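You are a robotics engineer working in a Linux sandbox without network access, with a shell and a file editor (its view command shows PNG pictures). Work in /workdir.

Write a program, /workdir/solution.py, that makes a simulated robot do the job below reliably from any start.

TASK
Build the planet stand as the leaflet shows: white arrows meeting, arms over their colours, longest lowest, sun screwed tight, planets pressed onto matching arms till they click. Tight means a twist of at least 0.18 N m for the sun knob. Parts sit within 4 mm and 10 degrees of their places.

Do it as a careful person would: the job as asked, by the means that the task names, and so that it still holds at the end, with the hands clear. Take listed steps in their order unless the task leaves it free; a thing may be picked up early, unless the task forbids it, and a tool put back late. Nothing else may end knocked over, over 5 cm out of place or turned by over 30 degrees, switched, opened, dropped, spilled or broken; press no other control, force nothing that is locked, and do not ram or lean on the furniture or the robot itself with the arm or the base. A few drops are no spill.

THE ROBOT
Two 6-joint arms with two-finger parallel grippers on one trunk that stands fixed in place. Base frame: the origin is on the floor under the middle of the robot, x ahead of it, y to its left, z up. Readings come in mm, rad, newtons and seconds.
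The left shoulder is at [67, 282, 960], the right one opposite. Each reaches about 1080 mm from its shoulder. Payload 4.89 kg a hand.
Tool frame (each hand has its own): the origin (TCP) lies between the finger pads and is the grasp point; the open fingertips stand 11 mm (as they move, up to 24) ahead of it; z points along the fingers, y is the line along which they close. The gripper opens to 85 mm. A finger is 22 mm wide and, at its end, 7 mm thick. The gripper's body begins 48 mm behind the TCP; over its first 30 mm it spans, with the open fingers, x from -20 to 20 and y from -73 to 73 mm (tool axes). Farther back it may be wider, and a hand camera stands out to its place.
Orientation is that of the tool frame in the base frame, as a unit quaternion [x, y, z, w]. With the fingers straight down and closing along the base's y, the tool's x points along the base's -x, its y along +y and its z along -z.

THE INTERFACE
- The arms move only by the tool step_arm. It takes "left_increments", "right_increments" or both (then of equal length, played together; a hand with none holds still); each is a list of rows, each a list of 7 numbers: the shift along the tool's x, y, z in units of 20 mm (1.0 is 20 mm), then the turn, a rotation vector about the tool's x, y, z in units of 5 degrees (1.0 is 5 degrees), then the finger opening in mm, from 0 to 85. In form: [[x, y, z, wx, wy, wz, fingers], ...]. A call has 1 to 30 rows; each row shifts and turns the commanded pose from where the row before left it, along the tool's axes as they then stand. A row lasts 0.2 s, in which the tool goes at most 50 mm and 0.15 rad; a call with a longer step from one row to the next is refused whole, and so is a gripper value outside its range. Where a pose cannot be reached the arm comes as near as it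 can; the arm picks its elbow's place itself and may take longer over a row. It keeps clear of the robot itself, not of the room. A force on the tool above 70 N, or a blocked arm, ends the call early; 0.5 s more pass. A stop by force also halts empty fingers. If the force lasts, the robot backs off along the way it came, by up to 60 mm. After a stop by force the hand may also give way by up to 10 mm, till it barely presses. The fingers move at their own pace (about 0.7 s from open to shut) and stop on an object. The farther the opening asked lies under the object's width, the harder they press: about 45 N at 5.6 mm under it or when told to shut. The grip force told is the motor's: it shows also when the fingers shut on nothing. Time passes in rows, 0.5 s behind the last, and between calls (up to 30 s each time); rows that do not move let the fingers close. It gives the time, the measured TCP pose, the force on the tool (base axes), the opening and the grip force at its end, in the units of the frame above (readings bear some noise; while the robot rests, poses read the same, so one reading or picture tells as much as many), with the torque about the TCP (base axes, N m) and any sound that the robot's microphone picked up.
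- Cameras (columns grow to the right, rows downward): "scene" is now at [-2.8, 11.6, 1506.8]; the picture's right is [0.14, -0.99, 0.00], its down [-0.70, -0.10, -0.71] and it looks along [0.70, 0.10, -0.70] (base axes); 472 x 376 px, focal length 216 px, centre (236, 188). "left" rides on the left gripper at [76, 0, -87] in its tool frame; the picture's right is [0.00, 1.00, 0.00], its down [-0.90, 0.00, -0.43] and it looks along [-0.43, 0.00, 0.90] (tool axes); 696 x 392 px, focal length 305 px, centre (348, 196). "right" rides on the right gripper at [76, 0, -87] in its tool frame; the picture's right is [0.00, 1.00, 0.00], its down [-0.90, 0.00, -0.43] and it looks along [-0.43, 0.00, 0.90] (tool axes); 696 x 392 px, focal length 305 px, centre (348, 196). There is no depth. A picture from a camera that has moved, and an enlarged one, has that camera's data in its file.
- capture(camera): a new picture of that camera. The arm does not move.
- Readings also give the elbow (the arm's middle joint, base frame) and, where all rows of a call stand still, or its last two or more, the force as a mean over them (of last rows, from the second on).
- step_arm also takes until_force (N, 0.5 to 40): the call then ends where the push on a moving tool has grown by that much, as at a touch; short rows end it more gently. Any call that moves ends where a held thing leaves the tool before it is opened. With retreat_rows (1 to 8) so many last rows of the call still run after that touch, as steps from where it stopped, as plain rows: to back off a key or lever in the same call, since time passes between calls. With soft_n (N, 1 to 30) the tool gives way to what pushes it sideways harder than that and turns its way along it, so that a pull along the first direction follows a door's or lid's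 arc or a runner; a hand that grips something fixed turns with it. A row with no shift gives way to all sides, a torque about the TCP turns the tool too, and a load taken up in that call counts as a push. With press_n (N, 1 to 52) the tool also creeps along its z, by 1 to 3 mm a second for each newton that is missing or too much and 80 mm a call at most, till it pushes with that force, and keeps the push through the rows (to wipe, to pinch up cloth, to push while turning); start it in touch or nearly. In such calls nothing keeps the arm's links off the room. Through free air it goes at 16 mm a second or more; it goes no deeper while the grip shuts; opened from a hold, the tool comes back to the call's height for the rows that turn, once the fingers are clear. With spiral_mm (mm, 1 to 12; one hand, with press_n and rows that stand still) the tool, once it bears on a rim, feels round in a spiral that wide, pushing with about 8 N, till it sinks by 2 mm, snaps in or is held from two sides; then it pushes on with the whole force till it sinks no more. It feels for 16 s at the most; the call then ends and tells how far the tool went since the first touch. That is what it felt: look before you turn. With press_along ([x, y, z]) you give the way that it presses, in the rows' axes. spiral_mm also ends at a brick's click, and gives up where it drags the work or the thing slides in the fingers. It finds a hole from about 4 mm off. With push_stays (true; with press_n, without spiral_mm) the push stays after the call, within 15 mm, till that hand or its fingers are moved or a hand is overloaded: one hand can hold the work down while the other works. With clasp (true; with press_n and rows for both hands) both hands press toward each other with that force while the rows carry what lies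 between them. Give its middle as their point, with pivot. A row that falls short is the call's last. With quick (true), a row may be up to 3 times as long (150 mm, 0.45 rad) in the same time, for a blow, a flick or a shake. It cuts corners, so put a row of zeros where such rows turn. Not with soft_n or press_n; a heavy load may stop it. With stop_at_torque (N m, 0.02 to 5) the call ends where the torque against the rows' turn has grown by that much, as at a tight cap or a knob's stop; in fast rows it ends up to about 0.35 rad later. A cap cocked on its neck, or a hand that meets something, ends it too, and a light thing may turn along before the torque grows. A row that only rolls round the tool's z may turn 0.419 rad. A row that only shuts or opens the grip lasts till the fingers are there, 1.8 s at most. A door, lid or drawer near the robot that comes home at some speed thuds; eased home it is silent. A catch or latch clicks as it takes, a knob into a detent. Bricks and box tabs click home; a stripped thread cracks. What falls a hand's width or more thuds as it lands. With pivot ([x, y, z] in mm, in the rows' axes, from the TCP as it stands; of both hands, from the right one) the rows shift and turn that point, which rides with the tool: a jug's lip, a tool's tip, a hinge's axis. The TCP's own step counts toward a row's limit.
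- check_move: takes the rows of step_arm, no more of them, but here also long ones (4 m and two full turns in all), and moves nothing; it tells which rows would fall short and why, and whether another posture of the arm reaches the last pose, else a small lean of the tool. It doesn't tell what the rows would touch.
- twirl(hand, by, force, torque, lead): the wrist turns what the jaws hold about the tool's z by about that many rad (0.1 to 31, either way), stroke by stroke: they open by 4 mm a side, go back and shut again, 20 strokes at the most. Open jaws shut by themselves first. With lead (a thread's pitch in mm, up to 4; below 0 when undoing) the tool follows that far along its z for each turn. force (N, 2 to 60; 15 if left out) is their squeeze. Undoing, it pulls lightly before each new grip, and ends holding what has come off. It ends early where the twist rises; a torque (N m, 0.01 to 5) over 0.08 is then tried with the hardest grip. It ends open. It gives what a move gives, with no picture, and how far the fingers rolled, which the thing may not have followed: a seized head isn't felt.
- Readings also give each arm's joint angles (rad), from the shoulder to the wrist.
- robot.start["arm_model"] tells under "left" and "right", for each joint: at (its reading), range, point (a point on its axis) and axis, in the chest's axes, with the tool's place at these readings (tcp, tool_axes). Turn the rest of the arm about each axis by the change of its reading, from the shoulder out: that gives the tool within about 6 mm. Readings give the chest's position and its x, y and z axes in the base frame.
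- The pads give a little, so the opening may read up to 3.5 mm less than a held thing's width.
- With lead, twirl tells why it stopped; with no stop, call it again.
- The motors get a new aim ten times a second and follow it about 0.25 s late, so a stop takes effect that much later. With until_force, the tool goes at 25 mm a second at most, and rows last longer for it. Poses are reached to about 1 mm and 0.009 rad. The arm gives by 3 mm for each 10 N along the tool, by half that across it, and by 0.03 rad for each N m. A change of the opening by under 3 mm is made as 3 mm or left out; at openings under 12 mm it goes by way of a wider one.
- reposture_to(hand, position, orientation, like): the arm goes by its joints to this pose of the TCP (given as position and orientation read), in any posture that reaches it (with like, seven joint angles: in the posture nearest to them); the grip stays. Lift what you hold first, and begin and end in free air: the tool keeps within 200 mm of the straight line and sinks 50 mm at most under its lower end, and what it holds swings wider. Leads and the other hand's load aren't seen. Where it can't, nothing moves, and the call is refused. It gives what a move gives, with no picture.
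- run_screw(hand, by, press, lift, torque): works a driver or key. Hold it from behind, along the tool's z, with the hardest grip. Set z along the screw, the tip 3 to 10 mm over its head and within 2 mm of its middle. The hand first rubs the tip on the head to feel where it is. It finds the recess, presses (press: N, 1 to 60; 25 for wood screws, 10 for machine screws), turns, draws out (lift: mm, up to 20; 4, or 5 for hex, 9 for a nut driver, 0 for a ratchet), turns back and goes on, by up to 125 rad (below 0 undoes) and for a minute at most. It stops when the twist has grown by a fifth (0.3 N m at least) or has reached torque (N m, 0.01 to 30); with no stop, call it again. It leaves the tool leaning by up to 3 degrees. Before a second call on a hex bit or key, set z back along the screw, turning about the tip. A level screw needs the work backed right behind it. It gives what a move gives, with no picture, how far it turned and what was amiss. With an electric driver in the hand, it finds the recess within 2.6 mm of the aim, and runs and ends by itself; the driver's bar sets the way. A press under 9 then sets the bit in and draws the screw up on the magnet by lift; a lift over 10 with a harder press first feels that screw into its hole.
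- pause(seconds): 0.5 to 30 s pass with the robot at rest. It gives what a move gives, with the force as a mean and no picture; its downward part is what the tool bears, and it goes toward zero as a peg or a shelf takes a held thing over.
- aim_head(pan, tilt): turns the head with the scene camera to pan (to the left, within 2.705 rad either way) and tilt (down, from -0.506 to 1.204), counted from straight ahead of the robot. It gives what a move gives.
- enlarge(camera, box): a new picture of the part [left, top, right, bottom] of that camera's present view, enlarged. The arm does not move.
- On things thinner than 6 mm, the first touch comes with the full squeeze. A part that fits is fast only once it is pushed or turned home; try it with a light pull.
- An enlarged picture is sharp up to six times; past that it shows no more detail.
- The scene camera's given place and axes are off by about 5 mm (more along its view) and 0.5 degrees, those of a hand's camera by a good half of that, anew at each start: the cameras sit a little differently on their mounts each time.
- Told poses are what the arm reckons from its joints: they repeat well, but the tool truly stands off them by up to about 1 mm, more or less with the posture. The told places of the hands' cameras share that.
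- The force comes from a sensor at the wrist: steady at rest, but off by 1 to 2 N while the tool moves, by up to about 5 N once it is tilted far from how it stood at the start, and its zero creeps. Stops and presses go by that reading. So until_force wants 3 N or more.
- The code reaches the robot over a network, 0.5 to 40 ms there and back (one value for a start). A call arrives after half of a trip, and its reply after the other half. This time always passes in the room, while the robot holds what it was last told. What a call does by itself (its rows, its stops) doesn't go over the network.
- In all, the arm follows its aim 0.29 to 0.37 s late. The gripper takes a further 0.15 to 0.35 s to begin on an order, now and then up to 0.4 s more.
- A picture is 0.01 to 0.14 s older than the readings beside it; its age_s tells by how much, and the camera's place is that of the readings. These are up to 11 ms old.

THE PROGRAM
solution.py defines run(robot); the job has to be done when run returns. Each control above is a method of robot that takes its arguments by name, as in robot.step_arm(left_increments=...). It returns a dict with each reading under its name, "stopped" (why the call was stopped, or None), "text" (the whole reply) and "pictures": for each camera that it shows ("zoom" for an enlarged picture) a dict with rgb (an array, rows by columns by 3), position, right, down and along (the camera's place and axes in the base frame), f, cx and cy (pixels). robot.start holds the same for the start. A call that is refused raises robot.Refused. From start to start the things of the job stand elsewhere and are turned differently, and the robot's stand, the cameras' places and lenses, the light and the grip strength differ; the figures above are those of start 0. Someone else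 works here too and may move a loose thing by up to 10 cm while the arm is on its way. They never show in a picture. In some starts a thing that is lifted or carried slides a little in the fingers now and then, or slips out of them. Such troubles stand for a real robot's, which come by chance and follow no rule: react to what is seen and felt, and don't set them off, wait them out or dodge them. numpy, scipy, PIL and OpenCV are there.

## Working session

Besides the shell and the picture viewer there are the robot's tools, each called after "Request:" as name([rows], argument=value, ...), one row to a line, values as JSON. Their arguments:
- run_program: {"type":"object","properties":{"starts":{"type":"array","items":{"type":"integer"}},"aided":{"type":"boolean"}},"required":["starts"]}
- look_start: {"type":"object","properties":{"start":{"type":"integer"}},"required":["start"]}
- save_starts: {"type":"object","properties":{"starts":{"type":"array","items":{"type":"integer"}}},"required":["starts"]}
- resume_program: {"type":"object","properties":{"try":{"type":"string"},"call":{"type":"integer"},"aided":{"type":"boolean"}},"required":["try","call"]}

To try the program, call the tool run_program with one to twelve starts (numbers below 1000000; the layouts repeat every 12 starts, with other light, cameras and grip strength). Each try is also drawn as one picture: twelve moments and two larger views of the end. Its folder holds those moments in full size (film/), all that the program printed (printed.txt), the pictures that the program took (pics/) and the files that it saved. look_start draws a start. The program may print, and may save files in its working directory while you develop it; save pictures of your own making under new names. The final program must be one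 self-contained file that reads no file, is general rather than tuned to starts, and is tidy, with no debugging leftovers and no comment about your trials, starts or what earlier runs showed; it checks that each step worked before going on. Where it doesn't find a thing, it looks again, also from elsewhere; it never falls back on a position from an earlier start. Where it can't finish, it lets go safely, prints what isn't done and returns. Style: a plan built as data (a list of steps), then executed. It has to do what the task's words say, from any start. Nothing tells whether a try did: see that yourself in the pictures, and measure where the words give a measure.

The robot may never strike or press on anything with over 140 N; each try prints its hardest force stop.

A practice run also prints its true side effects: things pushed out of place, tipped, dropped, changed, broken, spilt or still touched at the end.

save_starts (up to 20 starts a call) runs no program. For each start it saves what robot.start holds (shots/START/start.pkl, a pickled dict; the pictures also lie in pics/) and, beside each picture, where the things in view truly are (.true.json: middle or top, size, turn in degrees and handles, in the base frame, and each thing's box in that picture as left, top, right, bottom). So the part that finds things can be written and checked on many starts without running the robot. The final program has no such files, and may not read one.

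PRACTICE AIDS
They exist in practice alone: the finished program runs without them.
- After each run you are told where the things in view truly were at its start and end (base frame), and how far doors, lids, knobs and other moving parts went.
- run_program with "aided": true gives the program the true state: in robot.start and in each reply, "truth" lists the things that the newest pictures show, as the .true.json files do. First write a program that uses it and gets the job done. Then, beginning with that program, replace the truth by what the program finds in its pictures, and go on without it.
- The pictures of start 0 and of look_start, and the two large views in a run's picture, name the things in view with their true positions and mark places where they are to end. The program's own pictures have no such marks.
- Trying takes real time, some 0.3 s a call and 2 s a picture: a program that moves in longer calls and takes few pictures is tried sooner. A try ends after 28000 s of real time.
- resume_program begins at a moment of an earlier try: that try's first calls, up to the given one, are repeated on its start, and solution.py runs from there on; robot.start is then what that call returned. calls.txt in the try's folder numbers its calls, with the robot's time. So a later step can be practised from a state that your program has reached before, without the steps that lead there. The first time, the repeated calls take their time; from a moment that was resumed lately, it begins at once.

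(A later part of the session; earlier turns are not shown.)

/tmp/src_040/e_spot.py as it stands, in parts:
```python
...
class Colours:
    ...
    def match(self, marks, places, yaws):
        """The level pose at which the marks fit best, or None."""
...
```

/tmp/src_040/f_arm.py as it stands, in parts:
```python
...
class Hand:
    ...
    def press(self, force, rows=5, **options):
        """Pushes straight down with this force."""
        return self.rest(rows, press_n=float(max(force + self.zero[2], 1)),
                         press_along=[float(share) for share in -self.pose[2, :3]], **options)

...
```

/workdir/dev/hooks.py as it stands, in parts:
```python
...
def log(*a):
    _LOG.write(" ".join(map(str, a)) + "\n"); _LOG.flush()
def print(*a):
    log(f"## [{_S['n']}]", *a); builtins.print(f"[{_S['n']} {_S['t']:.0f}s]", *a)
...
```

```bash
cd /workdir; cat /tmp/tsurv.out; cat dev/l.sh; grep -n "==== step" runs/041_start83/log.txt; awk '/==== step 14/,/==== step 15/' runs/041_start83/log.txt | cut -c1-230
```

```text
runs/027_start9 wrong [('grey arm', array([ 963., -446.,  743.]))] miss []
runs/029_start40 wrong [('blue planet', array([707., 504., 755.]))] miss []
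runs/029_start45 wrong [('grey arm', array([ 967., -453.,  744.]))] miss []
runs/030_start48 wrong [('grey planet', array([694., 641., 752.]))] miss []
runs/030_start50 wrong [('sun', array([956., 404., 758.]))] miss []
runs/030_start57 wrong [('grey arm', array([ 962., -448.,  744.]))] miss []
runs/039_start70 wrong [('blue planet', array([976., 430., 755.]))] miss []
runs/039_start71 wrong [('green planet', array([941., 650., 753.])), ('grey planet', array([901., 529., 760.]))] miss []
bad 9
#!/bin/bash
# l.sh START [from-step [to-step]] : log of the latest run that has one
f=$(ls runs/*_start$1/log.txt | tail -1); echo $f
if [ -z "$2" ]; then cut -c1-${W:-210} $f; else sed -n "/^==== step $2 /,/^==== step ${3:-99} /p" $f | cut -c1-${W:-210}; fi
25:==== step 0 dial call 26 time 19.2
51:==== step 1 blue arm call 53 time 77.2
76:==== step 2 spacer call 79 time 113.0
104:==== step 3 orange arm call 105 time 163.2
131:==== step 4 spacer call 132 time 207.5
214:==== step 5 red arm call 194 time 305.8
265:==== step 6 spacer call 251 time 365.9
294:==== step 7 green arm call 278 time 404.6
319:==== step 8 spacer call 304 time 433.6
464:==== step 9 grey arm call 413 time 595.5
495:==== step 10 spacer call 445 time 647.5
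521:==== step 11 sun call 474 time 682.2
707:==== step 12 orange planet call 640 time 1028.6
767:==== step 13 green planet call 700 time 1129.3
798:==== step 14 grey planet call 730 time 1175.4
832:==== step 15 red planet call 763 time 1222.9
863:==== step 16 blue planet call 793 time 1270.6
==== step 14 grey planet call 730 time 1175.4
731 1180s l travel<go_and_look<locate n=17  868.9 522.9 854.5 F -0.4 0.0 0.0 T -0.02 -0.05 0.0 w 37.6 0.1  
732 1181s l rest<grip<go_and_look<locate n=1  868.9 522.9 854.5 F -0.3 -0.3 -0.1 T 0.03 -0.04 0.01 w 84.8 0.1  
   fit195 look_round tray q=0.66 at [819.2  134.21 748.05] d [ 0.17 -0.25  0.  ] rot [ 0.    0.   -0.04] tilt 0.0 yaw 89.9
   fit196 locate grey planet q=0.89 at [882.83 519.28 767.55] d [-4.97  2.08  7.5 ] rot [-0.12 -1.39 -0.01] tilt 1.4 yaw -0.0
   grasp grey planet 1.36 left (30, 180) 1.0s
735 1186s l travel<close_in<take_hold n=9  874.9 514.5 821.8 F -0.2 -0.7 0.5 T 0.01 0.01 0.03 w 34.0 0.1  
   fit197 close_in grey planet q=0.87 at [884.52 520.69 766.83] d [ 1.68  1.41 -0.72] rot [ 0.15 -0.59  0.  ] tilt 2.0 yaw -0.0
737 1187s l settle<close_in n=2  877.4 516.5 795.6 F 0.0 -1.0 1.1 T 0.05 0.07 0.07 w 34.0 0.2  
738 1189s l close_in<take_hold n=4 {'until_force': 5} 876.3 516.3 780.6 F 0.7 -0.6 -0.1 T 0.03 0.08 0.07 w 34.0 0.1  
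739 1190s l rest<grip<take_hold<pick_up n=1  876.3 516.3 780.6 F 0.1 0.3 0.4 T -0.1 0.04 -0.01 w 23.5 27.0  
740 1191s l shift<pick_up n=5  876.2 516.2 820.5 F -0.5 -0.1 -0.7 T -0.02 -0.07 -0.02 w 23.5 26.9  
   fit198 check_hold grey planet q=0.70 at [884.72 520.99 807.17] d [0.34 0.33 0.43] rot [1.25 0.3  0.04] tilt 2.1 yaw -0.0
742 1198s l travel<line_up n=26  820.8 74.5 957.1 F -0.4 -0.1 0.1 T -0.05 -0.03 -0.03 w 23.5 26.8  
744 1200s l travel<line_up n=2  853.8 70.8 942.4 F 0.2 -0.1 0.0 T -0.06 0.05 0.01 w 23.5 26.9  
   fit199 line_up grey arm q=0.70 at [858.92 133.23 871.37] d [-1.19 -0.31  1.32] rot [-1.13  0.   -1.01] tilt 1.1 yaw -91.2
746 1202s l travel<line_up n=1  851.3 71.9 946.0 F -0.3 0.5 -0.7 T -0.09 -0.05 -0.06 w 23.5 27.2  
   fit200 check_hold grey planet q=0.68 at [858.17  78.48 931.77] d [ 0.22  0.35 -0.32] rot [-0.86 -0.62  0.01] tilt 1.2 yaw 14.8
748 1203s l settle<line_up n=1  850.2 70.3 933.6 F -0.4 -0.1 -0.1 T -0.04 -0.03 -0.02 w 23.5 26.8  
749 1204s l settle<line_up n=1  851.4 71.6 932.3 F -0.1 -0.1 0.6 T -0.07 0.04 0.0 w 23.5 26.6  
750 1204s l settle<line_up n=1  851.4 70.1 933.5 F 0.5 0.3 -0.6 T -0.07 0.06 0.0 w 23.5 27.2  
751 1206s l rest<feel<lower_knob<press_on n=3  851.4 70.3 933.5 F 0.6 0.3 -0.5 T -0.06 0.09 0.0 w 23.5 26.8  
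752 1207s l shift<lower_knob n=7 {'until_force': 4} 850.7 70.2 927.0 F 0.5 0.3 1.0 T -0.11 0.08 -0.01 w 23.5 26.0 stopped in row 6 (left hand): FORCE 
753 1209s l rest<press<lower_knob<press_on n=5 {'press_n': 4.5} 850.6 70.1 926.9 F 0.0 0.3 3.8 T -0.02 0.03 0.02 w 23.5 26.9  
754 1211s l rest<press<press_on n=6 {'press_n': 13.5} 850.3 69.7 926.6 F -3.3 0.0 13.7 T -0.02 0.08 0.05 w 23.5 26.9  
755 1213s l rest<press<press_on n=6 {'press_n': 18.5} 850.7 69.4 926.1 F -3.4 -0.5 17.3 T 0.05 0.0 0.02 w 23.5 26.5  
756 1214s l rest<press<press_on n=6 {'press_n': 23.5} 849.7 65.3 920.3 F -3.8 -9.2 18.8 T -0.13 -0.09 -0.09 w 23.5 27.1  
757 1216s l rest<press<press_on n=6 {'press_n': 29.5} 848.7 65.2 902.3 F -4.3 -9.4 16.1 T 0.02 0.01 -0.02 w 23.1 26.3  
758 1217s l rest<feel<ease<press_on n=3  848.9 65.2 902.3 F -5.1 -9.4 15.7 T 0.02 0.01 -0.01 w 23.1 26.8  
759 1218s l shift<ease n=1  849.0 65.4 902.4 F -1.6 -8.0 6.2 T -0.05 -0.03 -0.06 w 23.1 27.0  
760 1220s l shift<is_fast n=4  849.7 66.8 903.9 F -0.3 -5.2 -1.0 T -0.11 -0.05 -0.1 w 22.9 27.3  
761 1220s l shift<is_fast n=1  849.6 66.8 903.7 F 0.7 -4.4 4.0 T -0.02 -0.1 -0.07 w 22.9 27.1  
762 1222s l rest<grip<let_go<press_on n=1  849.6 66.7 903.7 F -0.1 0.2 -0.6 T -0.03 -0.01 -0.02 w 34.4 0.0  {'heard': 'thud'}
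763 1223s l shift<let_go n=2  850.1 68.8 940.6 F -0.3 0.2 -0.2 T -0.05 -0.02 -0.05 w 34.4 0.1  
==== step 15 red planet call 763 time 1222.9
```

View /workdir/runs/041_start83/film.png

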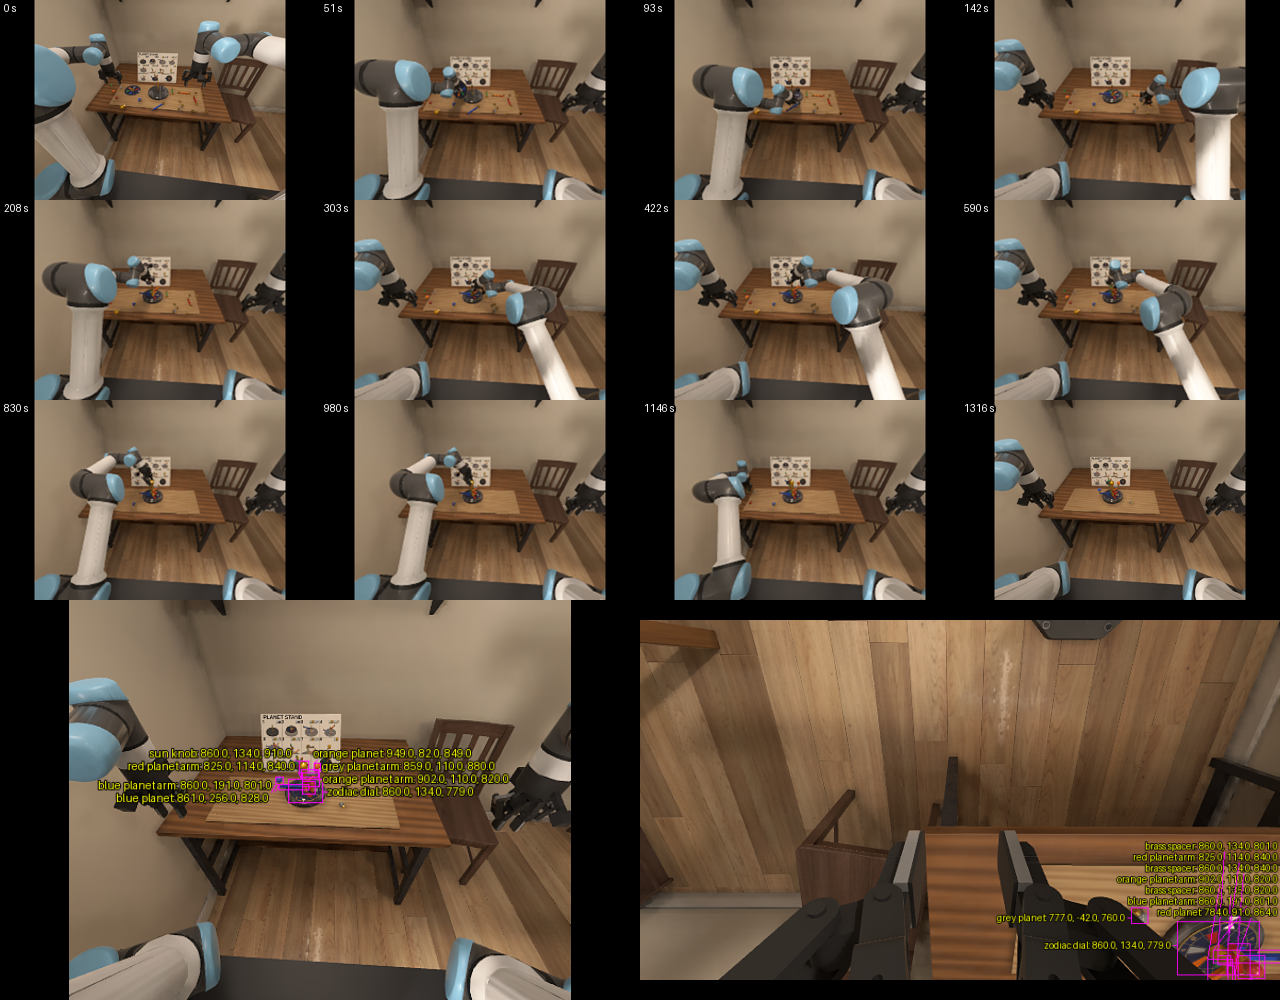

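```bash
cd /workdir && dev/l.sh 73 9 | head -90; ls runs/041_start73/*.jpg | head -20; grep -c "TEST DROP" runs/041_*/log.txt; grep -n "leant on\|was blocked" runs/041_*/log.txt | cut -c1-250
```

```text
runs/041_start73/log.txt
==== step 9 grey arm call 313 time 443.4
314 446s r travel<go_and_look<locate n=8  896.5 -128.8 853.5 F -0.1 -0.6 0.1 T 0.08 0.0 -0.02 w 34.9 0.1  
315 448s r rest<grip<go_and_look<locate n=1  896.8 -129.0 852.8 F 0.1 -0.8 0.3 T 0.1 0.03 -0.01 w 85.3 0.1  
   fit100 look_round tray q=0.84 at [819.16  35.57 748.5 ] d [-0.28  0.   -0.  ] rot [-0.    0.    0.05] tilt 0.0 yaw 89.9
   fit101 locate grey arm q=0.87 at [ 894.16 -120.15  753.54] d [ 3.01 -2.18  0.04] rot [-0.01 -0.03  8.38] tilt 0.0 yaw 17.4
   grasp grey arm 6.82 left (31, 180) 1.0s
318 454s r travel<park<travel n=21  399.5 -407.8 1089.6 F 0.1 0.1 0.0 T 0.0 0.02 -0.02 w 85.3 0.0  
319 455s r settle<travel n=1  399.9 -410.0 1088.6 F 0.1 -0.4 -1.1 T 0.05 0.02 -0.01 w 85.3 0.1  
320 461s l travel<close_in<take_hold n=27  889.4 -120.3 816.2 F -0.6 0.3 -0.1 T -0.09 -0.08 -0.05 w 38.5 0.0  
   fit102 close_in grey arm q=0.80 at [ 894.54 -118.87  753.64] d [0.38 1.28 0.1 ] rot [ 0.02 -0.01  0.32] tilt 0.0 yaw 17.7
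323 463s l settle<close_in n=2  889.4 -118.8 789.4 F 0.1 0.2 -0.1 T -0.06 0.0 -0.03 w 38.2 0.1  
324 464s l close_in<take_hold n=4 {'until_force': 5} 889.1 -119.8 775.4 F -0.5 0.6 -0.1 T -0.1 -0.09 -0.05 w 38.2 0.1  
325 466s l rest<grip<take_hold<pick_up n=1  889.1 -119.7 775.7 F -0.1 1.4 0.7 T -0.12 -0.03 -0.06 w 28.1 35.7  
326 468s l shift<pick_up n=5  889.3 -119.9 815.4 F -0.3 0.1 -1.2 T -0.05 -0.09 -0.06 w 28.1 35.3  
   fit103 check_hold grey arm q=0.78 at [ 894.44 -119.05  793.53] d [-0.3   0.02  0.19] rot [ 0.01 -0.02 -0.05] tilt 0.1 yaw 17.6
   TEST DROP at row 8
329 474s l travel<line_up n=18  807.6 -11.7 912.3 F 0.0 -0.7 -0.8 T 0.06 -0.09 0.03 w 0.0 26.7 test drop 
330 475s l rest<check_grip<travel<line_up n=3  807.6 -11.7 912.3 F 0.1 -0.6 -0.7 T 0.06 -0.07 0.02 w 0.0 25.5  
## [330] grey arm: the grey arm is no longer in the fingers
331 476s l rest<get_clear<recover n=3  807.6 -11.7 912.3 F 0.0 -0.7 -0.8 T 0.07 -0.08 0.03 w 0.0 25.8  
332 477s l rest<grip<get_clear<recover n=1  807.6 -11.7 912.3 F -0.2 -0.6 -0.8 T 0.04 -0.12 0.02 w 10.1 0.0  
333 480s l shift<get_clear n=3 {'until_force': 12} 807.4 -11.5 962.5 F 0.0 0.0 -0.5 T -0.04 -0.02 -0.02 w 10.1 0.1  
334 482s l travel<go_and_look<measure_base n=5  825.5 73.4 974.7 F 0.2 -0.2 -0.2 T 0.03 0.0 0.02 w 10.1 0.1  
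335 484s l rest<grip<go_and_look<measure_base n=1  825.5 73.4 974.7 F -0.1 -0.1 -0.5 T 0.0 -0.05 0.02 w 85.0 0.1  
   fit104 spot_base marble q=0.82 at [860.2   35.17 770.74] d [-0.76  1.29 -1.76] rot [-0. -0.  0.] tilt 0.0 yaw 0.0
   fit105 measure_base base q=0.78 at [859.72  35.16 773.11] d [-0.48 -0.01  2.36] rot [ 0.    0.   -0.99] tilt 0.0 yaw 90.0
339 486s l travel<go_and_look<inspect n=5  824.3 51.3 1002.9 F 0.8 0.1 -0.5 T -0.04 0.1 -0.02 w 85.0 0.0  
   fit106 inspect grey arm q=0.26 at [858.84  35.17 869.42] d [-0.87  0.01 -1.09] rot [-1.73 -1.25  1.84] tilt 2.1 yaw -88.2
   fit107 inspect grey arm q=0.28 at [859.75  35.44 875.65] d [0.03 0.28 0.15] rot [ 0.61  0.34 -0.22] tilt 0.7 yaw -90.2
   fit108 inspect grey arm q=0.27 at [858.5   35.29 878.39] d [-1.22  0.13 -2.11] rot [ 1.45 -0.47 -0.73] tilt 1.5 yaw -90.7
   fit109 inspect grey arm q=0.22 at [860.09  35.66 886.38] d [0.38 0.5  0.88] rot [-0.25 -0.72 -0.11] tilt 0.8 yaw -90.1
   fit110 inspect grey arm q=0.22 at [858.9   35.71 889.12] d [-0.82  0.55 -1.38] rot [ 0.26 -1.31  0.11] tilt 1.3 yaw -89.9
   fit111 inspect grey arm q=0.19 at [859.28  35.65 894.49] d [-0.44  0.49 -1.02] rot [-0.27 -1.2  -0.25] tilt 1.2 yaw -90.2
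   fit112 inspect grey arm q=0.23 at [859.13  36.03 898.84] d [-0.59  0.87 -1.66] rot [ 0.3   0.83 -1.09] tilt 0.9 yaw -91.1
341 492s l travel<park<survey n=19  399.0 408.3 1089.4 F 0.1 -0.3 -0.6 T 0.05 0.0 0.0 w 85.0 0.0  
   spotted 7 of 8 missing ['grey arm']
   spotted 7 of 8 missing ['grey arm']
354 500s l travel<go_and_look<search_round n=22  899.3 45.0 937.6 F 0.1 0.0 -0.3 T -0.03 0.0 0.0 w 85.0 0.1  
355 501s l settle<travel n=1  900.2 45.1 940.6 F -0.1 -0.2 -0.1 T 0.0 -0.04 -0.01 w 85.0 0.1  
   spotted 0 of 1 missing ['grey arm']
357 504s l travel<go_and_look<search_round n=9  643.9 35.9 959.4 F 0.3 -0.7 0.0 T 0.1 0.02 -0.01 w 85.0 0.1  
   spotted 1 of 1 missing []
359 508s l travel<go_and_look<locate n=15  836.0 423.3 856.4 F 0.3 -0.5 0.0 T 0.05 0.0 0.01 w 85.3 0.1  
   fit113 look_round tray q=0.95 at [818.68  35.6  748.5 ] d [-0.48  0.03 -0.  ] rot [0.   0.   0.11] tilt 0.0 yaw 90.0
   fit114 look_round grey planet q=1.00 at [836.94 421.92 759.97] d [-0.97  0.1  -0.53] rot [-83.76  -7.11   6.32] tilt 84.0 yaw 8.6
   fit115 locate grey arm q=0.09 at [836.17 414.67 744.51] d [ 2.    9.11 -9.  ] rot [ 0.   -0.    0.65] tilt 0.0 yaw 63.6
362 514s l travel<go_and_look<locate n=9  845.3 417.4 856.0 F -0.2 0.2 -0.6 T -0.06 -0.04 0.02 w 85.0 0.0  
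   fit116 look_round tray q=1.00 at [818.91  34.88 748.5 ] d [ 0.23 -0.72 -0.  ] rot [-0.   -0.    0.01] tilt 0.0 yaw 90.0
   fit117 look_round grey planet q=0.86 at [835.88 422.07 759.34] d [ 0.2  -1.1  -1.17] rot [-76.73 -11.28   9.2 ] tilt 77.5 yaw 13.2
   fit118 locate grey arm q=0.17 at [833.76 406.12 753.5 ] d [-0.4   0.55  0.  ] rot [-0.    0.   -0.62] tilt 0.0 yaw 62.4
365 519s l travel<go_and_look<search_round n=8  860.9 221.9 959.3 F 0.6 -0.6 0.2 T 0.05 0.07 0.01 w 85.0 0.1  
   spotted 0 of 1 missing ['grey arm']
367 523s l travel<park<travel n=18  399.7 408.7 1088.0 F -0.1 -0.4 -0.2 T 0.05 -0.03 0.0 w 85.0 0.0  
368 528s r travel<go_and_look<search_round n=16  820.9 -245.2 957.3 F 0.5 0.2 -0.3 T -0.02 0.05 -0.04 w 85.3 0.1  
369 528s r settle<travel n=1  823.0 -248.4 959.3 F 0.0 0.4 0.2 T -0.06 0.02 -0.03 w 85.3 0.1  
   spotted 0 of 1 missing ['grey arm']
371 533s r travel<park<travel n=16  398.5 -408.8 1084.8 F 0.2 0.2 -0.5 T -0.02 0.06 -0.05 w 85.3 0.1  
372 534s r settle<travel n=1  399.6 -410.3 1089.1 F -0.2 0.3 -0.5 T -0.04 -0.02 -0.03 w 85.3 0.0  
373 537s l travel<go_and_look<search_round n=14  773.6 459.7 959.6 F 0.3 -0.6 0.1 T 0.05 0.0 0.04 w 85.3 0.0  
   spotted 0 of 1 missing ['grey arm']
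375 541s l travel<park<travel n=14  398.7 410.7 1087.4 F 0.2 -0.2 0.1 T 0.03 0.01 0.02 w 85.0 0.0  
376 545s r travel<go_and_look<search_round n=13  756.0 -450.6 958.5 F 0.1 0.7 -0.5 T -0.1 0.0 -0.02 w 85.3 0.1  
   spotted 0 of 1 missing ['grey arm']
## [377] grey arm: the grey arm is not to be found
378 546s r rest<get_clear<recover n=3  755.6 -450.6 958.8 F -0.4 0.6 -0.8 T -0.1 -0.04 -0.02 w 85.3 0.1  
379 548s r shift<get_clear n=1 {'until_force': 12} 755.4 -450.8 978.3 F 0.0 0.1 -0.8 T -0.01 0.01 -0.04 w 85.3 0.0  
380 551s r travel<park<travel n=13  400.2 -410.2 1087.8 F -0.2 -0.5 -0.5 T 0.08 -0.03 -0.03 w 85.3 0.0  
381 556s l travel<go_and_look<measure_base n=19  808.2 45.1 974.3 F -0.6 -0.5 -1.2 T 0.04 -0.14 0.0 w 85.3 0.1  
   fit119 spot_base marble q=0.86 at [861.29  34.95 771.14] d [-0.43 -0.21 -1.36] rot [-0. -0.  0.] tilt 0.0 yaw 0.0
   fit120 measure_base base q=0.78 at [860.91  34.89 772.3 ] d [-0.38 -0.06  1.16] rot [ 0.    0.   -1.01] tilt 0.0 yaw 90.0
385 557s l travel<go_and_look<inspect n=2  821.9 39.6 1002.3 F -0.3 0.0 -0.2 T -0.02 -0.07 -0.02 w 85.0 0.0  
   fit121 inspect grey arm q=0.29 at [860.52  36.88 867.54] d [-0.39  1.99 -2.96] rot [-1.2  -0.7   0.23] tilt 1.4 yaw -89.8
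   fit122 inspect grey arm q=0.23 at [860.76  35.44 875.04] d [-0.14  0.55 -0.46] rot [-1.17 -0.41 -0.07] tilt 1.2 yaw -90.1
   fit123 inspect grey arm q=0.24 at [860.05  35.9  877.91] d [-0.86  1.01 -2.59] rot [-0.44 -0.24 -0.09] tilt 0.5 yaw -90.1
   fit124 inspect grey arm q=0.26 at [860.48  35.19 883.97] d [-0.43  0.31 -1.53] rot [ 1.13  0.8  -0.82] tilt 1.4 yaw -90.8
   fit125 inspect grey arm q=0.25 at [861.5   35.8  890.26] d [ 0.59  0.92 -0.24] rot [-0.22  1.31 -0.62] tilt 1.3 yaw -90.6
   fit126 inspect grey arm q=0.29 at [861.77  35.97 896.29] d [0.86 1.08 0.79] rot [-2.39  1.89 -0.13] tilt 3.0 yaw -90.1
   fit127 inspect grey arm q=0.25 at [860.99  36.58 898.59] d [ 0.08  1.69 -1.91] rot [-1.63  1.61 -0.45] tilt 2.3 yaw -90.4
387 563s l travel<park<survey n=19  400.9 410.1 1089.7 F 0.8 -1.0 0.0 T 0.14 0.1 0.0 w 85.0 0.0  
   spotted 7 of 8 missing ['grey arm']
   spotted 7 of 8 missing ['grey planet']
400 571s l travel<go_and_look<locate n=17  835.9 428.4 854.7 F 0.4 -0.4 0.0 T 0.03 0.03 0.0 w 85.3 0.1  
   fit128 look_round tray q=0.80 at [819.61  35.02 748.5 ] d [0.7  0.14 0.  ] rot [ 0.   -0.    0.03] tilt 0.0 yaw 90.0
   fit129 locate grey arm q=0.18 at [829.67 405.78 744.5 ] d [-1.74  0.9  -9.  ] rot [-0.   0.   2.2] tilt 0.0 yaw 56.2
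403 575s l travel<go_and_look<locate n=9  838.9 418.1 856.5 F 0.2 -0.3 -0.2 T 0.02 0.02 -0.01 w 85.0 0.0  
   fit130 look_round tray q=0.94 at [819.01  35.3  748.5 ] d [-0.6   0.27  0.  ] rot [-0.  0. -0.] tilt 0.0 yaw 90.0
   fit131 locate grey arm q=0.13 at [832.51 402.73 744.5 ] d [ 1.1  -2.15 -9.  ] rot [-0.   -0.    0.53] tilt 0.0 yaw 54.5
406 581s l travel<go_and_look<search_round n=13  898.7 45.1 940.8 F -0.2 -0.2 -0.5 T -0.03 -0.06 0.01 w 85.0 0.1  
   spotted 0 of 1 missing ['grey arm']
runs/041_start73/survey26.jpg
runs/041_start73/survey347.jpg
runs/041_start73/survey353.jpg
runs/041_start73/survey356.jpg
runs/041_start73/survey358.jpg
runs/041_start73/survey366.jpg
runs/041_start73/survey370.jpg
runs/041_start73/survey374.jpg
runs/041_start73/survey377.jpg
runs/041_start73/survey393.jpg
runs/041_start73/survey399.jpg
runs/041_start73/survey407.jpg
runs/041_start73/survey409.jpg
runs/041_start73/survey411.jpg
runs/041_start73/survey416.jpg
runs/041_start73/survey419.jpg
runs/041_start73/survey422.jpg
runs/041_start73/survey440.jpg
runs/041_start73/survey453.jpg
runs/041_start73/survey456.jpg
runs/041_start72/log.txt:1
runs/041_start73/log.txt:1
runs/041_start74/log.txt:2
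runs/041_start75/log.txt:2
runs/041_start76/log.txt:2
runs/041_start77/log.txt:4
runs/041_start78/log.txt:3
runs/041_start79/log.txt:1
runs/041_start80/log.txt:2
runs/041_start81/log.txt:3
runs/041_start82/log.txt:1
runs/041_start83/log.txt:2
```

```bash
cd /workdir && cat > /tmp/tpress.py <<'EOF'
import glob,re
rows=[]
for f in sorted(glob.glob('runs/0[234]*/log.txt')):
    if not re.match(r'runs/0(27|29|30|39|41)',f): continue
    L=open(f).read().splitlines(); name=None
    i=0
    while i<len(L):
        l=L[i]
        if l.startswith('==== step'): name=' '.join(l.split()[3:5])
        if 'feel<lower_knob<press_on' in l:
            P=lambda l:[float(x) for x in re.search(r'(-?[\d.]+) (-?[\d.]+) (-?[\d.]+) F (-?[\d.]+) (-?[\d.]+) (-?[\d.]+)',l).groups()]
            p0=P(l); out=[]; j=i+1
            while j<len(L) and re.match(r'\d+ \d+s',L[j]) and 'let_go' not in L[j] and 'get_clear' not in L[j]:
                p=P(L[j]); m=re.search(r"press_n': ([\d.]+)",L[j])
                if m: out.append(f"{float(m.group(1)):.0f}{'S' if 'spiral' in L[j] else ''}:{p[2]-p0[2]+11.5:.1f}/{((p[0]-p0[0])**2+(p[1]-p0[1])**2)**.5:.1f}"+('*' if 'snap' in L[j] else ''))
                j+=1
            print(f[5:-8],name,*out)
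        i+=1
EOF
python3 /tmp/tpress.py > /tmp/press.txt; wc -l /tmp/press.txt; python3 - <<'EOF'
import re,collections,numpy as np
L=open('/tmp/press.txt').read().splitlines()
by=collections.defaultdict(list)
for l in L:
    t=l.split(); a=[x for x in t if ':' in x]
    if not a: print(l); continue
    first=float(a[0].split(':')[1].split('/')[0]); last=float(a[-1].split(':')[1].split('/')[0]); side=float(a[-1].split('/')[1].rstrip('*'))
    by[t[1]].append((first,last,side,float(re.match(r'\d+',a[-1]).group())))
    if first>4.6 or not a[-1].endswith('*') or 'S' in ''.join(a) or side>2.5 or last<-4: print(l)
for k,v in by.items():
    v=np.array(v); print(k,len(v)); print(np.percentile(v,[0,5,25,50,75,95,100],axis=0).T.round(1))
EOF
```

```text
217 /tmp/press.txt
027_start0 orange planet 6S:2.6/1.0 14:2.1/0.8 19:0.9/0.9*
027_start1 grey planet 6S:1.4/3.2 14:0.8/2.5 19:-0.2/2.4*
027_start1 red planet 7S:0.3/3.9 15:-1.1/3.5*
027_start10 grey planet 4:0.8/0.1 12:0.1/0.1 16:-0.3/0.2 22:-4.4/0.9*
027_start2 grey planet 5S:2.6/1.5 13:2.3/1.6 18:0.7/2.1*
027_start3 blue planet 3S:0.7/2.3 11:-1.6/2.2*
027_start6 grey planet 4S:1.1/4.1 12:-0.4/3.5*
027_start6 orange planet 7S:2.0/1.7 15:1.6/1.7 20:0.5/1.0*
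027_start6 blue planet 5S:2.1/1.5 13:1.0/1.9 18:-0.5/2.1*
027_start7 grey planet 7S:1.9/2.5 15:1.5/2.4 20:0.6/2.2*
029_start40 grey planet 6S:1.9/2.0 14:0.3/1.8*
029_start40 orange planet 6S:4.0/2.4 14:3.3/2.3 18:2.0/2.2*
029_start41 grey planet 6S:1.2/2.3 14:-0.3/2.3 20:-1.0/2.9 24:-2.2/2.8 30:-12.3/2.5*
029_start41 red planet 6S:-0.4/4.4 14:-0.7/5.0 19:-1.1/5.3 24:-2.2/5.8 30:-6.8/6.0
029_start42 orange planet 6S:3.1/1.9 14:1.8/2.0 19:0.4/1.8*
029_start42 blue planet 6S:0.5/2.3 14:-1.0/2.3 18:-2.1/2.5*
029_start43 grey planet 3S:1.9/2.3 11:0.2/2.3*
029_start43 green planet 4S:2.7/1.4 12:2.2/1.5 17:1.0/1.3*
029_start43 red planet 2S:3.0/1.6 10:0.6/1.8*
029_start43 orange planet 2S:1.8/1.3 10:0.8/0.9 15:0.4/0.9 20:-0.8/1.0*
029_start46 grey planet 9S:1.8/2.9 17:0.1/3.1*
029_start46 blue planet 10:4.9/1.2 18:0.4/0.9 22:-1.2/0.8*
029_start47 blue planet 6S:1.5/2.1 14:-0.3/2.1 19:-1.6/1.7*
030_start49 orange planet 6:6.4/0.3 6S:0.4/2.7 14:-0.1/2.7 20:-1.6/2.8*
030_start53 orange planet 1:5.9/1.0 2S:2.6/2.9 10:2.0/2.8 15:0.9/2.4*
030_start54 red planet 7:5.9/0.5 8S:1.8/1.9 16:0.9/1.8 21:0.1/1.6*
030_start54 blue planet 7:7.1/0.4 8S:1.1/2.4 16:-0.2/2.4 21:-1.6/2.4*
030_start56 green planet 6:5.4/1.1 15:1.0/0.5 20:-0.3/0.8*
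030_start56 grey planet 5:6.2/0.6 6S:0.9/1.7 14:0.5/1.6 19:-1.0/2.0*
039_start60 red planet 8:7.9/0.8 9S:1.7/2.5 17:0.5/2.2 22:-0.3/2.7*
039_start63 orange planet 5:6.2/0.8 6S:2.2/2.6 14:1.7/2.4 19:0.4/2.5*
039_start66 grey planet 6:8.0/0.4 7S:1.7/2.8 15:1.3/2.4 20:0.1/2.8*
039_start69 blue planet 7:5.1/1.0 16:0.7/1.3 21:-0.1/1.1 26:-1.6/1.7*
039_start70 grey planet 6:5.7/0.8 16:0.6/0.6 20:-0.7/0.7*
041_start76 grey planet 5:5.9/0.4 14:0.5/0.2 19:-0.6/0.4*
041_start77 green planet 6:5.9/0.9 7S:3.0/1.7 15:2.1/1.6 20:1.1/2.0*
041_start77 grey planet 7:5.8/0.7 8S:0.9/0.6 16:-0.7/0.6 21:-0.8/0.7 26:-1.2/0.4 32:-2.5/1.0*
041_start77 blue planet 7:5.3/0.7 16:-0.1/1.0 21:-1.6/1.2*
041_start78 blue planet 4:6.2/1.1 4S:1.7/3.0 12:0.1/3.2 18:-1.1/3.0*
041_start80 orange planet 6:0.2/0.3 15:-0.6/0.2 20:-1.8/0.5 25:-4.0/1.0 31:-10.3/1.1
041_start82 red planet 10:7.4/0.7 11S:1.1/2.9 19:0.6/2.9 24:-0.6/3.0*
041_start83 grey planet 4:4.9/0.8 14:4.6/1.3 18:4.1/1.1 24:-1.7/5.3 30:-19.7/5.8
grey 45
[[ -0.2   0.8   1.3   1.8   2.6   5.9   8. ]
 [-19.7  -4.   -0.6   0.    0.4   1.3   1.7]
 [  0.3   0.3   0.6   0.8   1.4   3.    5.8]
 [ 11.   12.2  18.   19.   20.   29.4  32. ]]
green 41
[[-0.2  0.3  0.9  1.2  1.5  2.7  5.9]
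 [-1.8 -1.6 -0.8 -0.4 -0.2  0.8  1.1]
 [ 0.1  0.1  0.4  0.6  0.8  1.2  2. ]
 [12.  15.  18.  19.  20.  22.  23. ]]
red 46
[[-0.4  0.2  0.7  1.2  1.8  5.2  7.9]
 [-6.8 -1.6 -1.1 -0.6 -0.2  0.3  0.6]
 [ 0.1  0.1  0.4  0.5  0.9  2.9  6. ]
 [10.  12.  16.  18.5 21.  23.8 30. ]]
orange 41
[[  0.2   1.    1.4   2.1   2.7   5.9   6.4]
 [-10.3  -2.1  -1.3  -0.1   0.4   1.1   2. ]
 [  0.1   0.2   0.5   0.8   1.1   2.4   2.8]
 [ 15.   17.   18.   19.   20.   23.   31. ]]
blue 44
[[ 0.   0.4  0.8  1.4  2.1  5.3  7.1]
 [-2.5 -2.2 -1.6 -1.4 -1.1 -0.5 -0.2]
 [ 0.1  0.3  0.6  0.8  1.4  2.4  3. ]
 [11.  16.  18.  19.5 21.  24.  28. ]]
```

```bash
cd /workdir && dev/l.sh 80 12 13 | grep -v "inspect" | cut -c1-200; dev/l.sh 76 14 15 | tail -14
```

```text
runs/041_start80/log.txt
==== step 12 orange planet call 574 time 998.3
575 1002s l travel<go_and_look<locate n=12  824.5 460.5 859.4 F 0.6 -0.1 0.1 T 0.01 0.08 0.01 w 50.0 0.1  
576 1003s l rest<grip<go_and_look<locate n=1  824.5 460.1 859.5 F 0.5 0.0 0.3 T -0.02 0.07 0.01 w 85.2 0.0  
   fit154 look_round tray q=0.73 at [871.36 133.68 749.83] d [ 0.71 -1.72  0.  ] rot [-0.   0.  -0.1] tilt 0.0 yaw 90.2
   fit155 locate orange planet q=0.85 at [822.77 445.91 765.39] d [ 0.33  0.99 -1.45] rot [ 50.99 -74.54   5.94] tilt 90.3 yaw -52.3
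   grasp orange planet 6.36 left (30, 180) 1.3s
579 1010s l travel<close_in<take_hold n=14  812.8 438.0 812.3 F 0.3 -0.5 -0.9 T 0.1 0.01 0.07 w 44.0 0.0  
   fit156 close_in orange planet q=0.90 at [823.68 446.18 765.6 ] d [0.9  0.28 0.21] rot [-0.62  0.8  -0.21] tilt 89.2 yaw -50.8
581 1011s l settle<close_in n=2  815.1 439.1 786.4 F 0.1 -0.4 -0.6 T 0.07 0.02 0.04 w 44.0 0.1  
582 1012s l close_in<take_hold n=4 {'until_force': 5} 814.0 439.4 772.4 F 0.4 -0.3 -0.6 T 0.06 0.03 0.06 w 44.0 0.0  
583 1014s l rest<grip<take_hold<pick_up n=1  814.0 439.3 772.1 F 0.6 -0.3 -0.8 T 0.1 0.02 0.08 w 32.0 30.0  
584 1016s l shift<pick_up n=5  814.7 439.4 812.1 F 0.3 -0.1 -1.9 T 0.09 -0.02 0.03 w 32.0 29.5  
   fit157 check_hold orange planet q=0.88 at [823.99 447.08 804.96] d [ 0.05  0.25 -0.65] rot [-0.02  0.03  0.14] tilt 89.2 yaw -50.6
   TEST DROP at row 1
586 1021s l travel<line_up n=11  826.1 414.6 812.6 F -0.1 -0.1 -1.2 T 0.07 -0.04 -0.01 w 0.0 24.1 test drop 
587 1022s l rest<check_grip<travel<line_up n=3  826.1 414.6 812.6 F -0.1 -0.1 -1.1 T 0.07 -0.04 0.0 w 0.0 24.1  
## [587] orange planet: the orange planet is no longer in the fingers
588 1024s l rest<get_clear<recover n=3  826.1 414.6 812.6 F 0.0 0.0 -1.3 T 0.06 -0.05 -0.01 w 0.0 23.9  
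589 1025s l rest<grip<get_clear<recover n=1  826.1 414.6 812.6 F -0.2 -0.1 -1.3 T 0.06 -0.06 -0.01 w 10.0 0.2  
590 1028s l shift<get_clear n=3 {'until_force': 12} 826.0 414.7 862.1 F 0.1 -0.8 -1.8 T 0.17 -0.1 0.06 w 10.0 0.2  
591 1030s l travel<go_and_look<measure_base n=9  894.9 183.0 974.7 F -0.1 -0.4 0.6 T -0.01 0.02 0.03 w 10.0 0.1  
592 1032s l rest<grip<go_and_look<measure_base n=1  894.7 183.2 975.1 F -0.3 -0.2 0.6 T 0.01 -0.01 0.04 w 85.2 0.0  
   fit158 spot_base marble q=0.84 at [909.73 132.41 771.71] d [ 5.28  4.11 -1.11] rot [-0. -0.  0.] tilt 0.0 yaw 0.0
   fit159 measure_base base q=0.87 at [909.59 132.53 772.53] d [-0.13  0.11  0.81] rot [ 0.   -0.    0.07] tilt 0.0 yaw 90.1
598 1042s l travel<park<survey n=22  400.3 411.3 1087.8 F 0.4 -0.1 0.3 T 0.0 0.07 -0.01 w 85.2 0.1  
   spotted 5 of 5 missing []
605 1047s l travel<go_and_look<locate n=16  821.7 440.1 859.1 F 0.7 0.0 0.4 T -0.01 0.09 -0.01 w 85.2 0.1  
606 1048s l settle<travel n=1  821.7 437.0 860.1 F 0.5 0.4 -0.1 T -0.06 0.07 0.0 w 85.2 0.1  
   fit162 look_round tray q=0.88 at [871.52 133.6  749.83] d [ 0.16 -0.08 -0.  ] rot [-0.    0.    0.03] tilt 0.0 yaw 90.2
   fit163 locate orange planet q=0.94 at [828.21 432.18 765.8 ] d [ 0.68 -0.83 -1.04] rot [ 55.3  -68.26  10.77] tilt 87.7 yaw -40.6
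   grasp orange planet 6.26 left (40, 150) 1.2s
609 1055s l travel<close_in<take_hold n=22  817.8 427.7 814.7 F -0.4 -0.4 -0.5 T 0.03 -0.02 0.02 w 44.4 0.1  
   fit164 close_in orange planet q=0.97 at [828.35 431.93 766.49] d [ 0.15 -0.25  0.7 ] rot [ 0.08 -0.05  0.62] tilt 87.8 yaw -40.1
611 1056s l settle<close_in n=2  818.4 427.6 788.0 F -0.1 -0.9 0.0 T 0.06 0.06 0.11 w 44.4 0.1  
612 1058s l close_in<take_hold n=4 {'until_force': 5} 818.9 427.5 774.8 F -0.3 -1.1 -0.3 T 0.1 0.01 0.11 w 44.4 0.0  
613 1060s l rest<grip<take_hold<pick_up n=1  818.9 427.5 774.8 F -0.4 -1.0 -0.1 T 0.07 0.03 0.09 w 33.2 30.3  
614 1061s l shift<pick_up n=4  818.5 427.7 814.4 F -0.4 -0.7 -1.3 T 0.06 -0.03 0.06 w 33.2 29.3  
   fit165 check_hold orange planet q=0.82 at [828.12 432.02 805.58] d [ 0.05  0.13 -0.52] rot [ 0.01 -0.02 -0.26] tilt 87.7 yaw -40.2
616 1070s l travel<line_up n=30  864.4 331.2 814.5 F -0.3 -0.1 -1.3 T 0.01 -0.01 -0.01 w 33.2 29.7  
617 1073s l travel<line_up n=30  858.8 307.7 882.2 F -0.6 -0.8 -1.4 T 0.13 -0.12 0.02 w 0.0 23.9 stopped in row 9 (left hand): the held thing left the tool 
618 1074s l rest<check_grip<travel<line_up n=3  858.8 307.7 882.1 F -0.4 -0.6 -0.9 T 0.09 -0.07 0.02 w 0.0 24.2  
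## [618] orange planet: the orange planet is no longer in the fingers
619 1075s l rest<get_clear<recover n=3  858.8 307.7 882.1 F -0.3 -0.6 -1.0 T 0.08 -0.07 0.02 w 0.0 23.3  
620 1076s l rest<grip<get_clear<recover n=1  858.8 307.7 882.1 F -0.2 -0.5 -0.9 T 0.08 -0.05 0.03 w 10.0 0.0  
621 1079s l shift<get_clear n=3 {'until_force': 12} 858.6 307.9 931.6 F -0.3 -0.5 -1.0 T 0.08 -0.06 0.01 w 10.0 0.1  
622 1082s l travel<go_and_look<measure_base n=8  858.5 144.2 975.6 F 0.1 0.3 -0.8 T -0.05 -0.01 -0.01 w 10.0 0.0  
623 1083s l rest<grip<go_and_look<measure_base n=1  858.3 143.9 975.6 F -0.1 0.1 -0.3 T -0.03 0.0 -0.01 w 85.2 0.0  
   fit166 spot_base marble q=0.84 at [910.24 133.2  772.12] d [-0.02  0.   -0.7 ] rot [-0.  0.  0.] tilt 0.0 yaw 0.0
   fit167 measure_base base q=0.83 at [909.9  133.19 772.61] d [-0.34 -0.01  0.49] rot [-0.   -0.    1.03] tilt 0.0 yaw 90.0
629 1094s l travel<park<survey n=22  398.5 408.6 1087.4 F 1.0 0.2 0.3 T -0.05 0.14 0.0 w 85.2 0.2  
630 1095s l settle<travel n=1  400.5 409.9 1090.3 F 0.3 0.1 -0.2 T -0.02 0.03 0.0 w 85.2 0.0  
   spotted 5 of 5 missing []
637 1101s l travel<go_and_look<locate n=18  851.3 327.6 859.8 F 0.1 0.7 -0.1 T -0.12 0.02 0.01 w 85.2 0.1  
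638 1102s l settle<travel n=1  852.3 331.4 860.1 F 0.6 -0.3 0.2 T 0.02 0.07 0.01 w 85.2 0.0  
   fit170 look_round tray q=0.91 at [869.5  133.35 749.83] d [-2.02 -0.25  0.  ] rot [-0.    0.   -0.04] tilt 0.0 yaw 90.2
   fit171 locate orange planet q=0.70 at [852.01 323.74 772.47] d [-2.51  1.14  5.63] rot [-78.34 136.16  -0.98] tilt 157.1 yaw -118.0
   grasp orange planet inf None None 0.1s
   grasp orange planet 3.88 left (110, 195) 0.5s
641 1109s l travel<close_in<take_hold n=19  853.0 335.0 820.4 F 0.6 -1.0 4.4 T 0.56 0.02 0.05 w 44.4 0.1  
   fit172 close_in orange planet q=0.60 at [851.21 323.22 773.16] d [-0.8  -0.52  0.69] rot [-0.99  1.39 -0.1 ] tilt 158.8 yaw -118.4
643 1110s l settle<close_in n=2  852.1 333.9 795.1 F 0.7 -0.9 4.6 T 0.61 0.02 0.03 w 44.4 0.0  
644 1112s l close_in<take_hold n=4 {'until_force': 5} 853.0 335.2 781.0 F 0.4 -1.1 4.7 T 0.62 0.0 0.07 w 44.4 0.0  
645 1114s l rest<grip<take_hold<pick_up n=1  853.0 335.2 781.2 F 0.4 -1.2 4.7 T 0.62 0.0 0.07 w 33.2 30.3  
646 1116s l shift<pick_up n=5  852.7 334.9 820.3 F 1.0 -0.7 3.1 T 0.47 0.05 0.01 w 33.2 30.0  
   fit173 check_hold orange planet q=0.48 at [851.74 323.02 812.93] d [0.26 0.18 0.63] rot [-5.32  1.45 -1.54] tilt 162.0 yaw -119.6
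648 1127s l travel<set_down<lay_aside n=30  766.7 113.0 864.5 F 1.0 0.3 -1.1 T -0.03 0.16 0.01 w 33.2 29.8  
649 1134s l travel<set_down<lay_aside n=30  730.0 -143.7 818.8 F -0.4 -0.2 -1.4 T 0.06 -0.03 -0.01 w 33.2 29.4  
650 1136s l set_down<lay_aside n=8 {'until_force': 4} 731.4 -143.7 783.1 F 0.1 -0.1 -0.3 T 0.06 0.02 0.03 w 33.2 29.3 stopped in row 8 (left hand): FORCE 
651 1138s l rest<grip<let_go<set_down n=1  731.8 -143.8 783.6 F 2.2 -0.1 1.4 T 0.08 -0.1 0.03 w 44.0 0.1  
652 1139s l shift<let_go n=3  731.4 -144.0 823.1 F 0.4 -0.1 -1.7 T 0.1 -0.05 0.02 w 43.6 0.0  
653 1146s l travel<park<travel n=30  464.2 307.5 1040.4 F 1.0 -0.3 -0.7 T 0.05 0.13 0.03 w 43.6 0.1  
654 1148s l travel<park<travel n=9  401.8 410.8 1090.7 F 1.1 -0.2 0.0 T 0.0 0.15 0.0 w 43.6 0.0  
655 1152s r travel<go_and_look<locate n=17  730.9 -142.4 867.5 F 1.0 -0.4 0.4 T 0.08 0.15 0.01 w 35.2 0.0  
656 1154s r rest<grip<go_and_look<locate n=1  731.0 -142.7 867.4 F 0.4 -0.7 0.4 T 0.12 0.07 0.0 w 85.2 0.0  
   fit174 look_round tray q=0.62 at [869.65 135.47 749.83] d [ 0.15  2.12 -0.  ] rot [ 0.   -0.   -0.22] tilt 0.0 yaw 89.9
   fit175 locate orange planet q=0.78 at [ 791.83 -121.91  764.66] d [ 0.37  1.06 -2.17] rot [93.69  3.77  3.19] tilt 93.7 yaw 4.4
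   grasp orange planet 6.88 right (60, 150) 0.7s
659 1161s r travel<close_in<take_hold n=21  790.2 -130.1 815.8 F 0.3 -0.7 0.6 T 0.11 0.07 0.04 w 44.0 0.1  
   fit176 close_in orange planet q=0.62 at [ 791.45 -122.28  763.5 ] d [-0.38 -0.37 -1.16] rot [-0.12  0.01 -0.12] tilt 93.6 yaw 4.3
661 1162s r settle<close_in n=2  789.2 -129.3 788.3 F 1.1 -0.8 1.2 T 0.09 0.17 0.11 w 44.0 0.0  
662 1164s r close_in<take_hold n=4 {'until_force': 5} 788.7 -130.1 775.3 F 1.2 -0.5 3.7 T 0.13 0.09 0.14 w 44.0 0.5  
663 1165s r rest<grip<take_hold<pick_up n=1  789.2 -130.6 776.2 F 1.9 -2.3 3.9 T 0.13 0.05 0.07 w 33.6 29.4  
664 1167s r shift<pick_up n=5  788.6 -130.3 814.4 F 1.3 -0.4 0.0 T 0.08 0.18 0.11 w 33.6 29.8  
   fit177 check_hold orange planet q=0.49 at [ 790.82 -123.04  801.86] d [-0.27 -0.93  0.19] rot [-0.37  0.05 -2.25] tilt 93.2 yaw 2.0
666 1175s r travel<line_up n=30  887.9 -11.9 900.3 F 1.0 -0.9 -0.4 T 0.17 0.14 0.18 w 33.6 30.3  
667 1177s r travel<line_up n=6  983.1 39.3 898.1 F 1.0 -1.3 0.4 T 0.12 0.21 0.23 w 33.6 29.9  
669 1178s r travel<line_up n=2  991.2 72.9 880.5 F 0.8 -0.7 0.9 T 0.06 0.22 0.17 w 33.6 29.9  
   fit178 line_up orange arm q=0.69 at [908.5  133.86 810.94] d [-1.4   0.67  0.12] rot [-0.37 -0.65 -0.09] tilt 0.7 yaw -30.1
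671 1179s r travel<line_up n=1  990.4 74.2 883.4 F 1.4 -0.6 0.4 T 0.07 0.23 0.2 w 33.6 30.1  
   fit179 check_hold orange planet q=0.62 at [999.06  82.07 875.73] d [-0.36 -0.74 -0.77] rot [2.04 0.39 0.04] tilt 2.3 yaw 120.3
673 1180s r settle<line_up n=1  988.8 72.7 871.0 F 1.2 -1.0 1.0 T 0.07 0.27 0.23 w 33.6 29.8  
674 1181s r settle<line_up n=1  989.3 73.8 870.7 F 1.3 -0.7 0.8 T 0.06 0.26 0.22 w 33.6 29.2  
675 1182s r settle<line_up n=1  989.4 73.8 871.8 F 0.8 -0.4 0.6 T 0.07 0.2 0.14 w 33.6 30.0  
676 1183s r rest<feel<lower_knob<press_on n=3  989.3 73.8 871.6 F 0.5 -0.3 0.6 T 0.04 0.18 0.1 w 33.6 29.8  
677 1186s r shift<lower_knob n=7 {'until_force': 4} 989.6 74.0 860.7 F 1.3 -1.0 1.7 T 0.1 0.21 0.21 w 33.6 30.3 stopped in row 7 (right hand): FORCE 
678 1187s r rest<press<lower_knob<press_on n=5 {'press_n': 5.6} 989.6 73.9 860.3 F 1.1 -1.0 5.3 T 0.13 0.18 0.21 w 33.6 29.8  
679 1189s r rest<press<press_on n=6 {'press_n': 14.6} 989.5 73.8 859.5 F 0.3 -3.1 13.3 T 0.17 0.14 0.23 w 33.6 29.5  
680 1191s r rest<press<press_on n=6 {'press_n': 19.6} 989.8 73.9 858.3 F 0.6 -1.4 18.7 T 0.26 0.08 0.25 w 33.6 29.7  
681 1193s r rest<press<press_on n=6 {'press_n': 24.6} 989.7 74.7 856.1 F 0.2 0.2 22.8 T 0.32 0.02 0.29 w 33.2 29.3  
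682 1195s r rest<press<press_on n=6 {'press_n': 30.6} 988.8 74.8 849.8 F 1.4 0.9 28.4 T 0.21 0.51 0.16 w 32.0 29.8  
683 1196s r rest<feel<ease<press_on n=3  988.8 74.7 849.7 F 0.9 0.7 28.1 T 0.2 0.56 0.16 w 32.0 30.0  
684 1197s r shift<ease n=1  988.5 75.1 850.3 F -3.2 -1.9 15.6 T 0.11 0.18 0.19 w 32.0 29.5  
685 1198s r shift<is_fast n=4  988.7 75.3 851.4 F -2.1 0.3 7.9 T 0.07 0.22 0.17 w 32.0 29.7  
686 1199s r shift<is_fast n=1  988.8 75.2 850.9 F -2.3 -0.1 12.6 T 0.15 0.16 0.19 w 32.0 29.7  
687 1201s r rest<grip<let_go<press_on n=1  988.7 75.1 852.2 F 0.9 -0.4 0.5 T 0.12 0.15 0.15 w 44.0 0.1  
688 1202s r shift<let_go n=3  989.7 75.1 883.7 F 1.7 -0.5 0.4 T 0.14 0.19 0.21 w 44.0 0.1  
==== step 13 green planet call 688 time 1202.2
   fit152 check_hold grey planet q=0.68 at [859.62  28.18 930.29] d [-0.45 -0.49 -0.19] rot [ 0.72 -2.77  0.01] tilt 2.8 yaw -0.2
677 1125s l settle<line_up n=1  853.3 25.4 933.3 F 0.8 1.7 -0.5 T -0.2 0.07 -0.03 w 23.7 40.2  
678 1126s l settle<line_up n=1  853.7 25.1 934.2 F 0.6 1.3 -0.5 T -0.15 0.07 -0.02 w 23.7 40.2  
679 1127s l settle<line_up n=1  853.3 25.3 933.0 F 0.2 1.4 -0.4 T -0.16 0.02 -0.04 w 23.7 39.5  
680 1128s l rest<feel<lower_knob<press_on n=3  853.3 25.3 933.0 F 0.1 1.3 -0.3 T -0.15 0.0 -0.02 w 23.7 39.8  
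681 1129s l shift<lower_knob n=7 {'until_force': 4} 853.9 25.6 927.3 F 0.9 2.0 1.2 T -0.23 0.1 -0.02 w 23.7 39.7 stopped in row 5 (left hand): FORCE 
682 1131s l rest<press<lower_knob<press_on n=5 {'press_n': 4.7} 853.6 25.5 927.4 F 3.2 2.2 4.1 T -0.21 0.05 -0.04 w 23.7 40.0  
683 1133s l rest<press<press_on n=6 {'press_n': 13.7} 853.3 25.5 922.0 F 3.3 2.7 13.3 T -0.12 0.04 0.0 w 23.7 40.3  
684 1135s l rest<press<press_on n=6 {'press_n': 18.7} 853.6 25.6 920.9 F 1.6 5.8 18.2 T -0.14 0.0 -0.04 w 23.7 39.9  {'heard': 'snap'}
685 1136s l rest<feel<ease<press_on n=3  853.6 25.6 920.9 F 1.8 5.5 17.9 T -0.09 0.02 -0.03 w 23.7 40.0  
686 1137s l shift<ease n=1  853.6 25.6 921.0 F 0.6 3.4 8.6 T -0.27 0.07 -0.04 w 23.7 39.8  
687 1138s l rest<grip<let_go<press_on n=1  853.5 25.7 920.9 F 0.7 1.9 0.2 T -0.26 0.12 -0.03 w 34.5 0.2  
688 1139s l shift<let_go n=2  853.8 25.8 955.5 F 1.0 1.6 -0.6 T -0.19 0.09 -0.03 w 34.5 0.0  
==== step 15 red planet call 688 time 1139.2
```

View /workdir/runs/041_start73/survey356.jpg

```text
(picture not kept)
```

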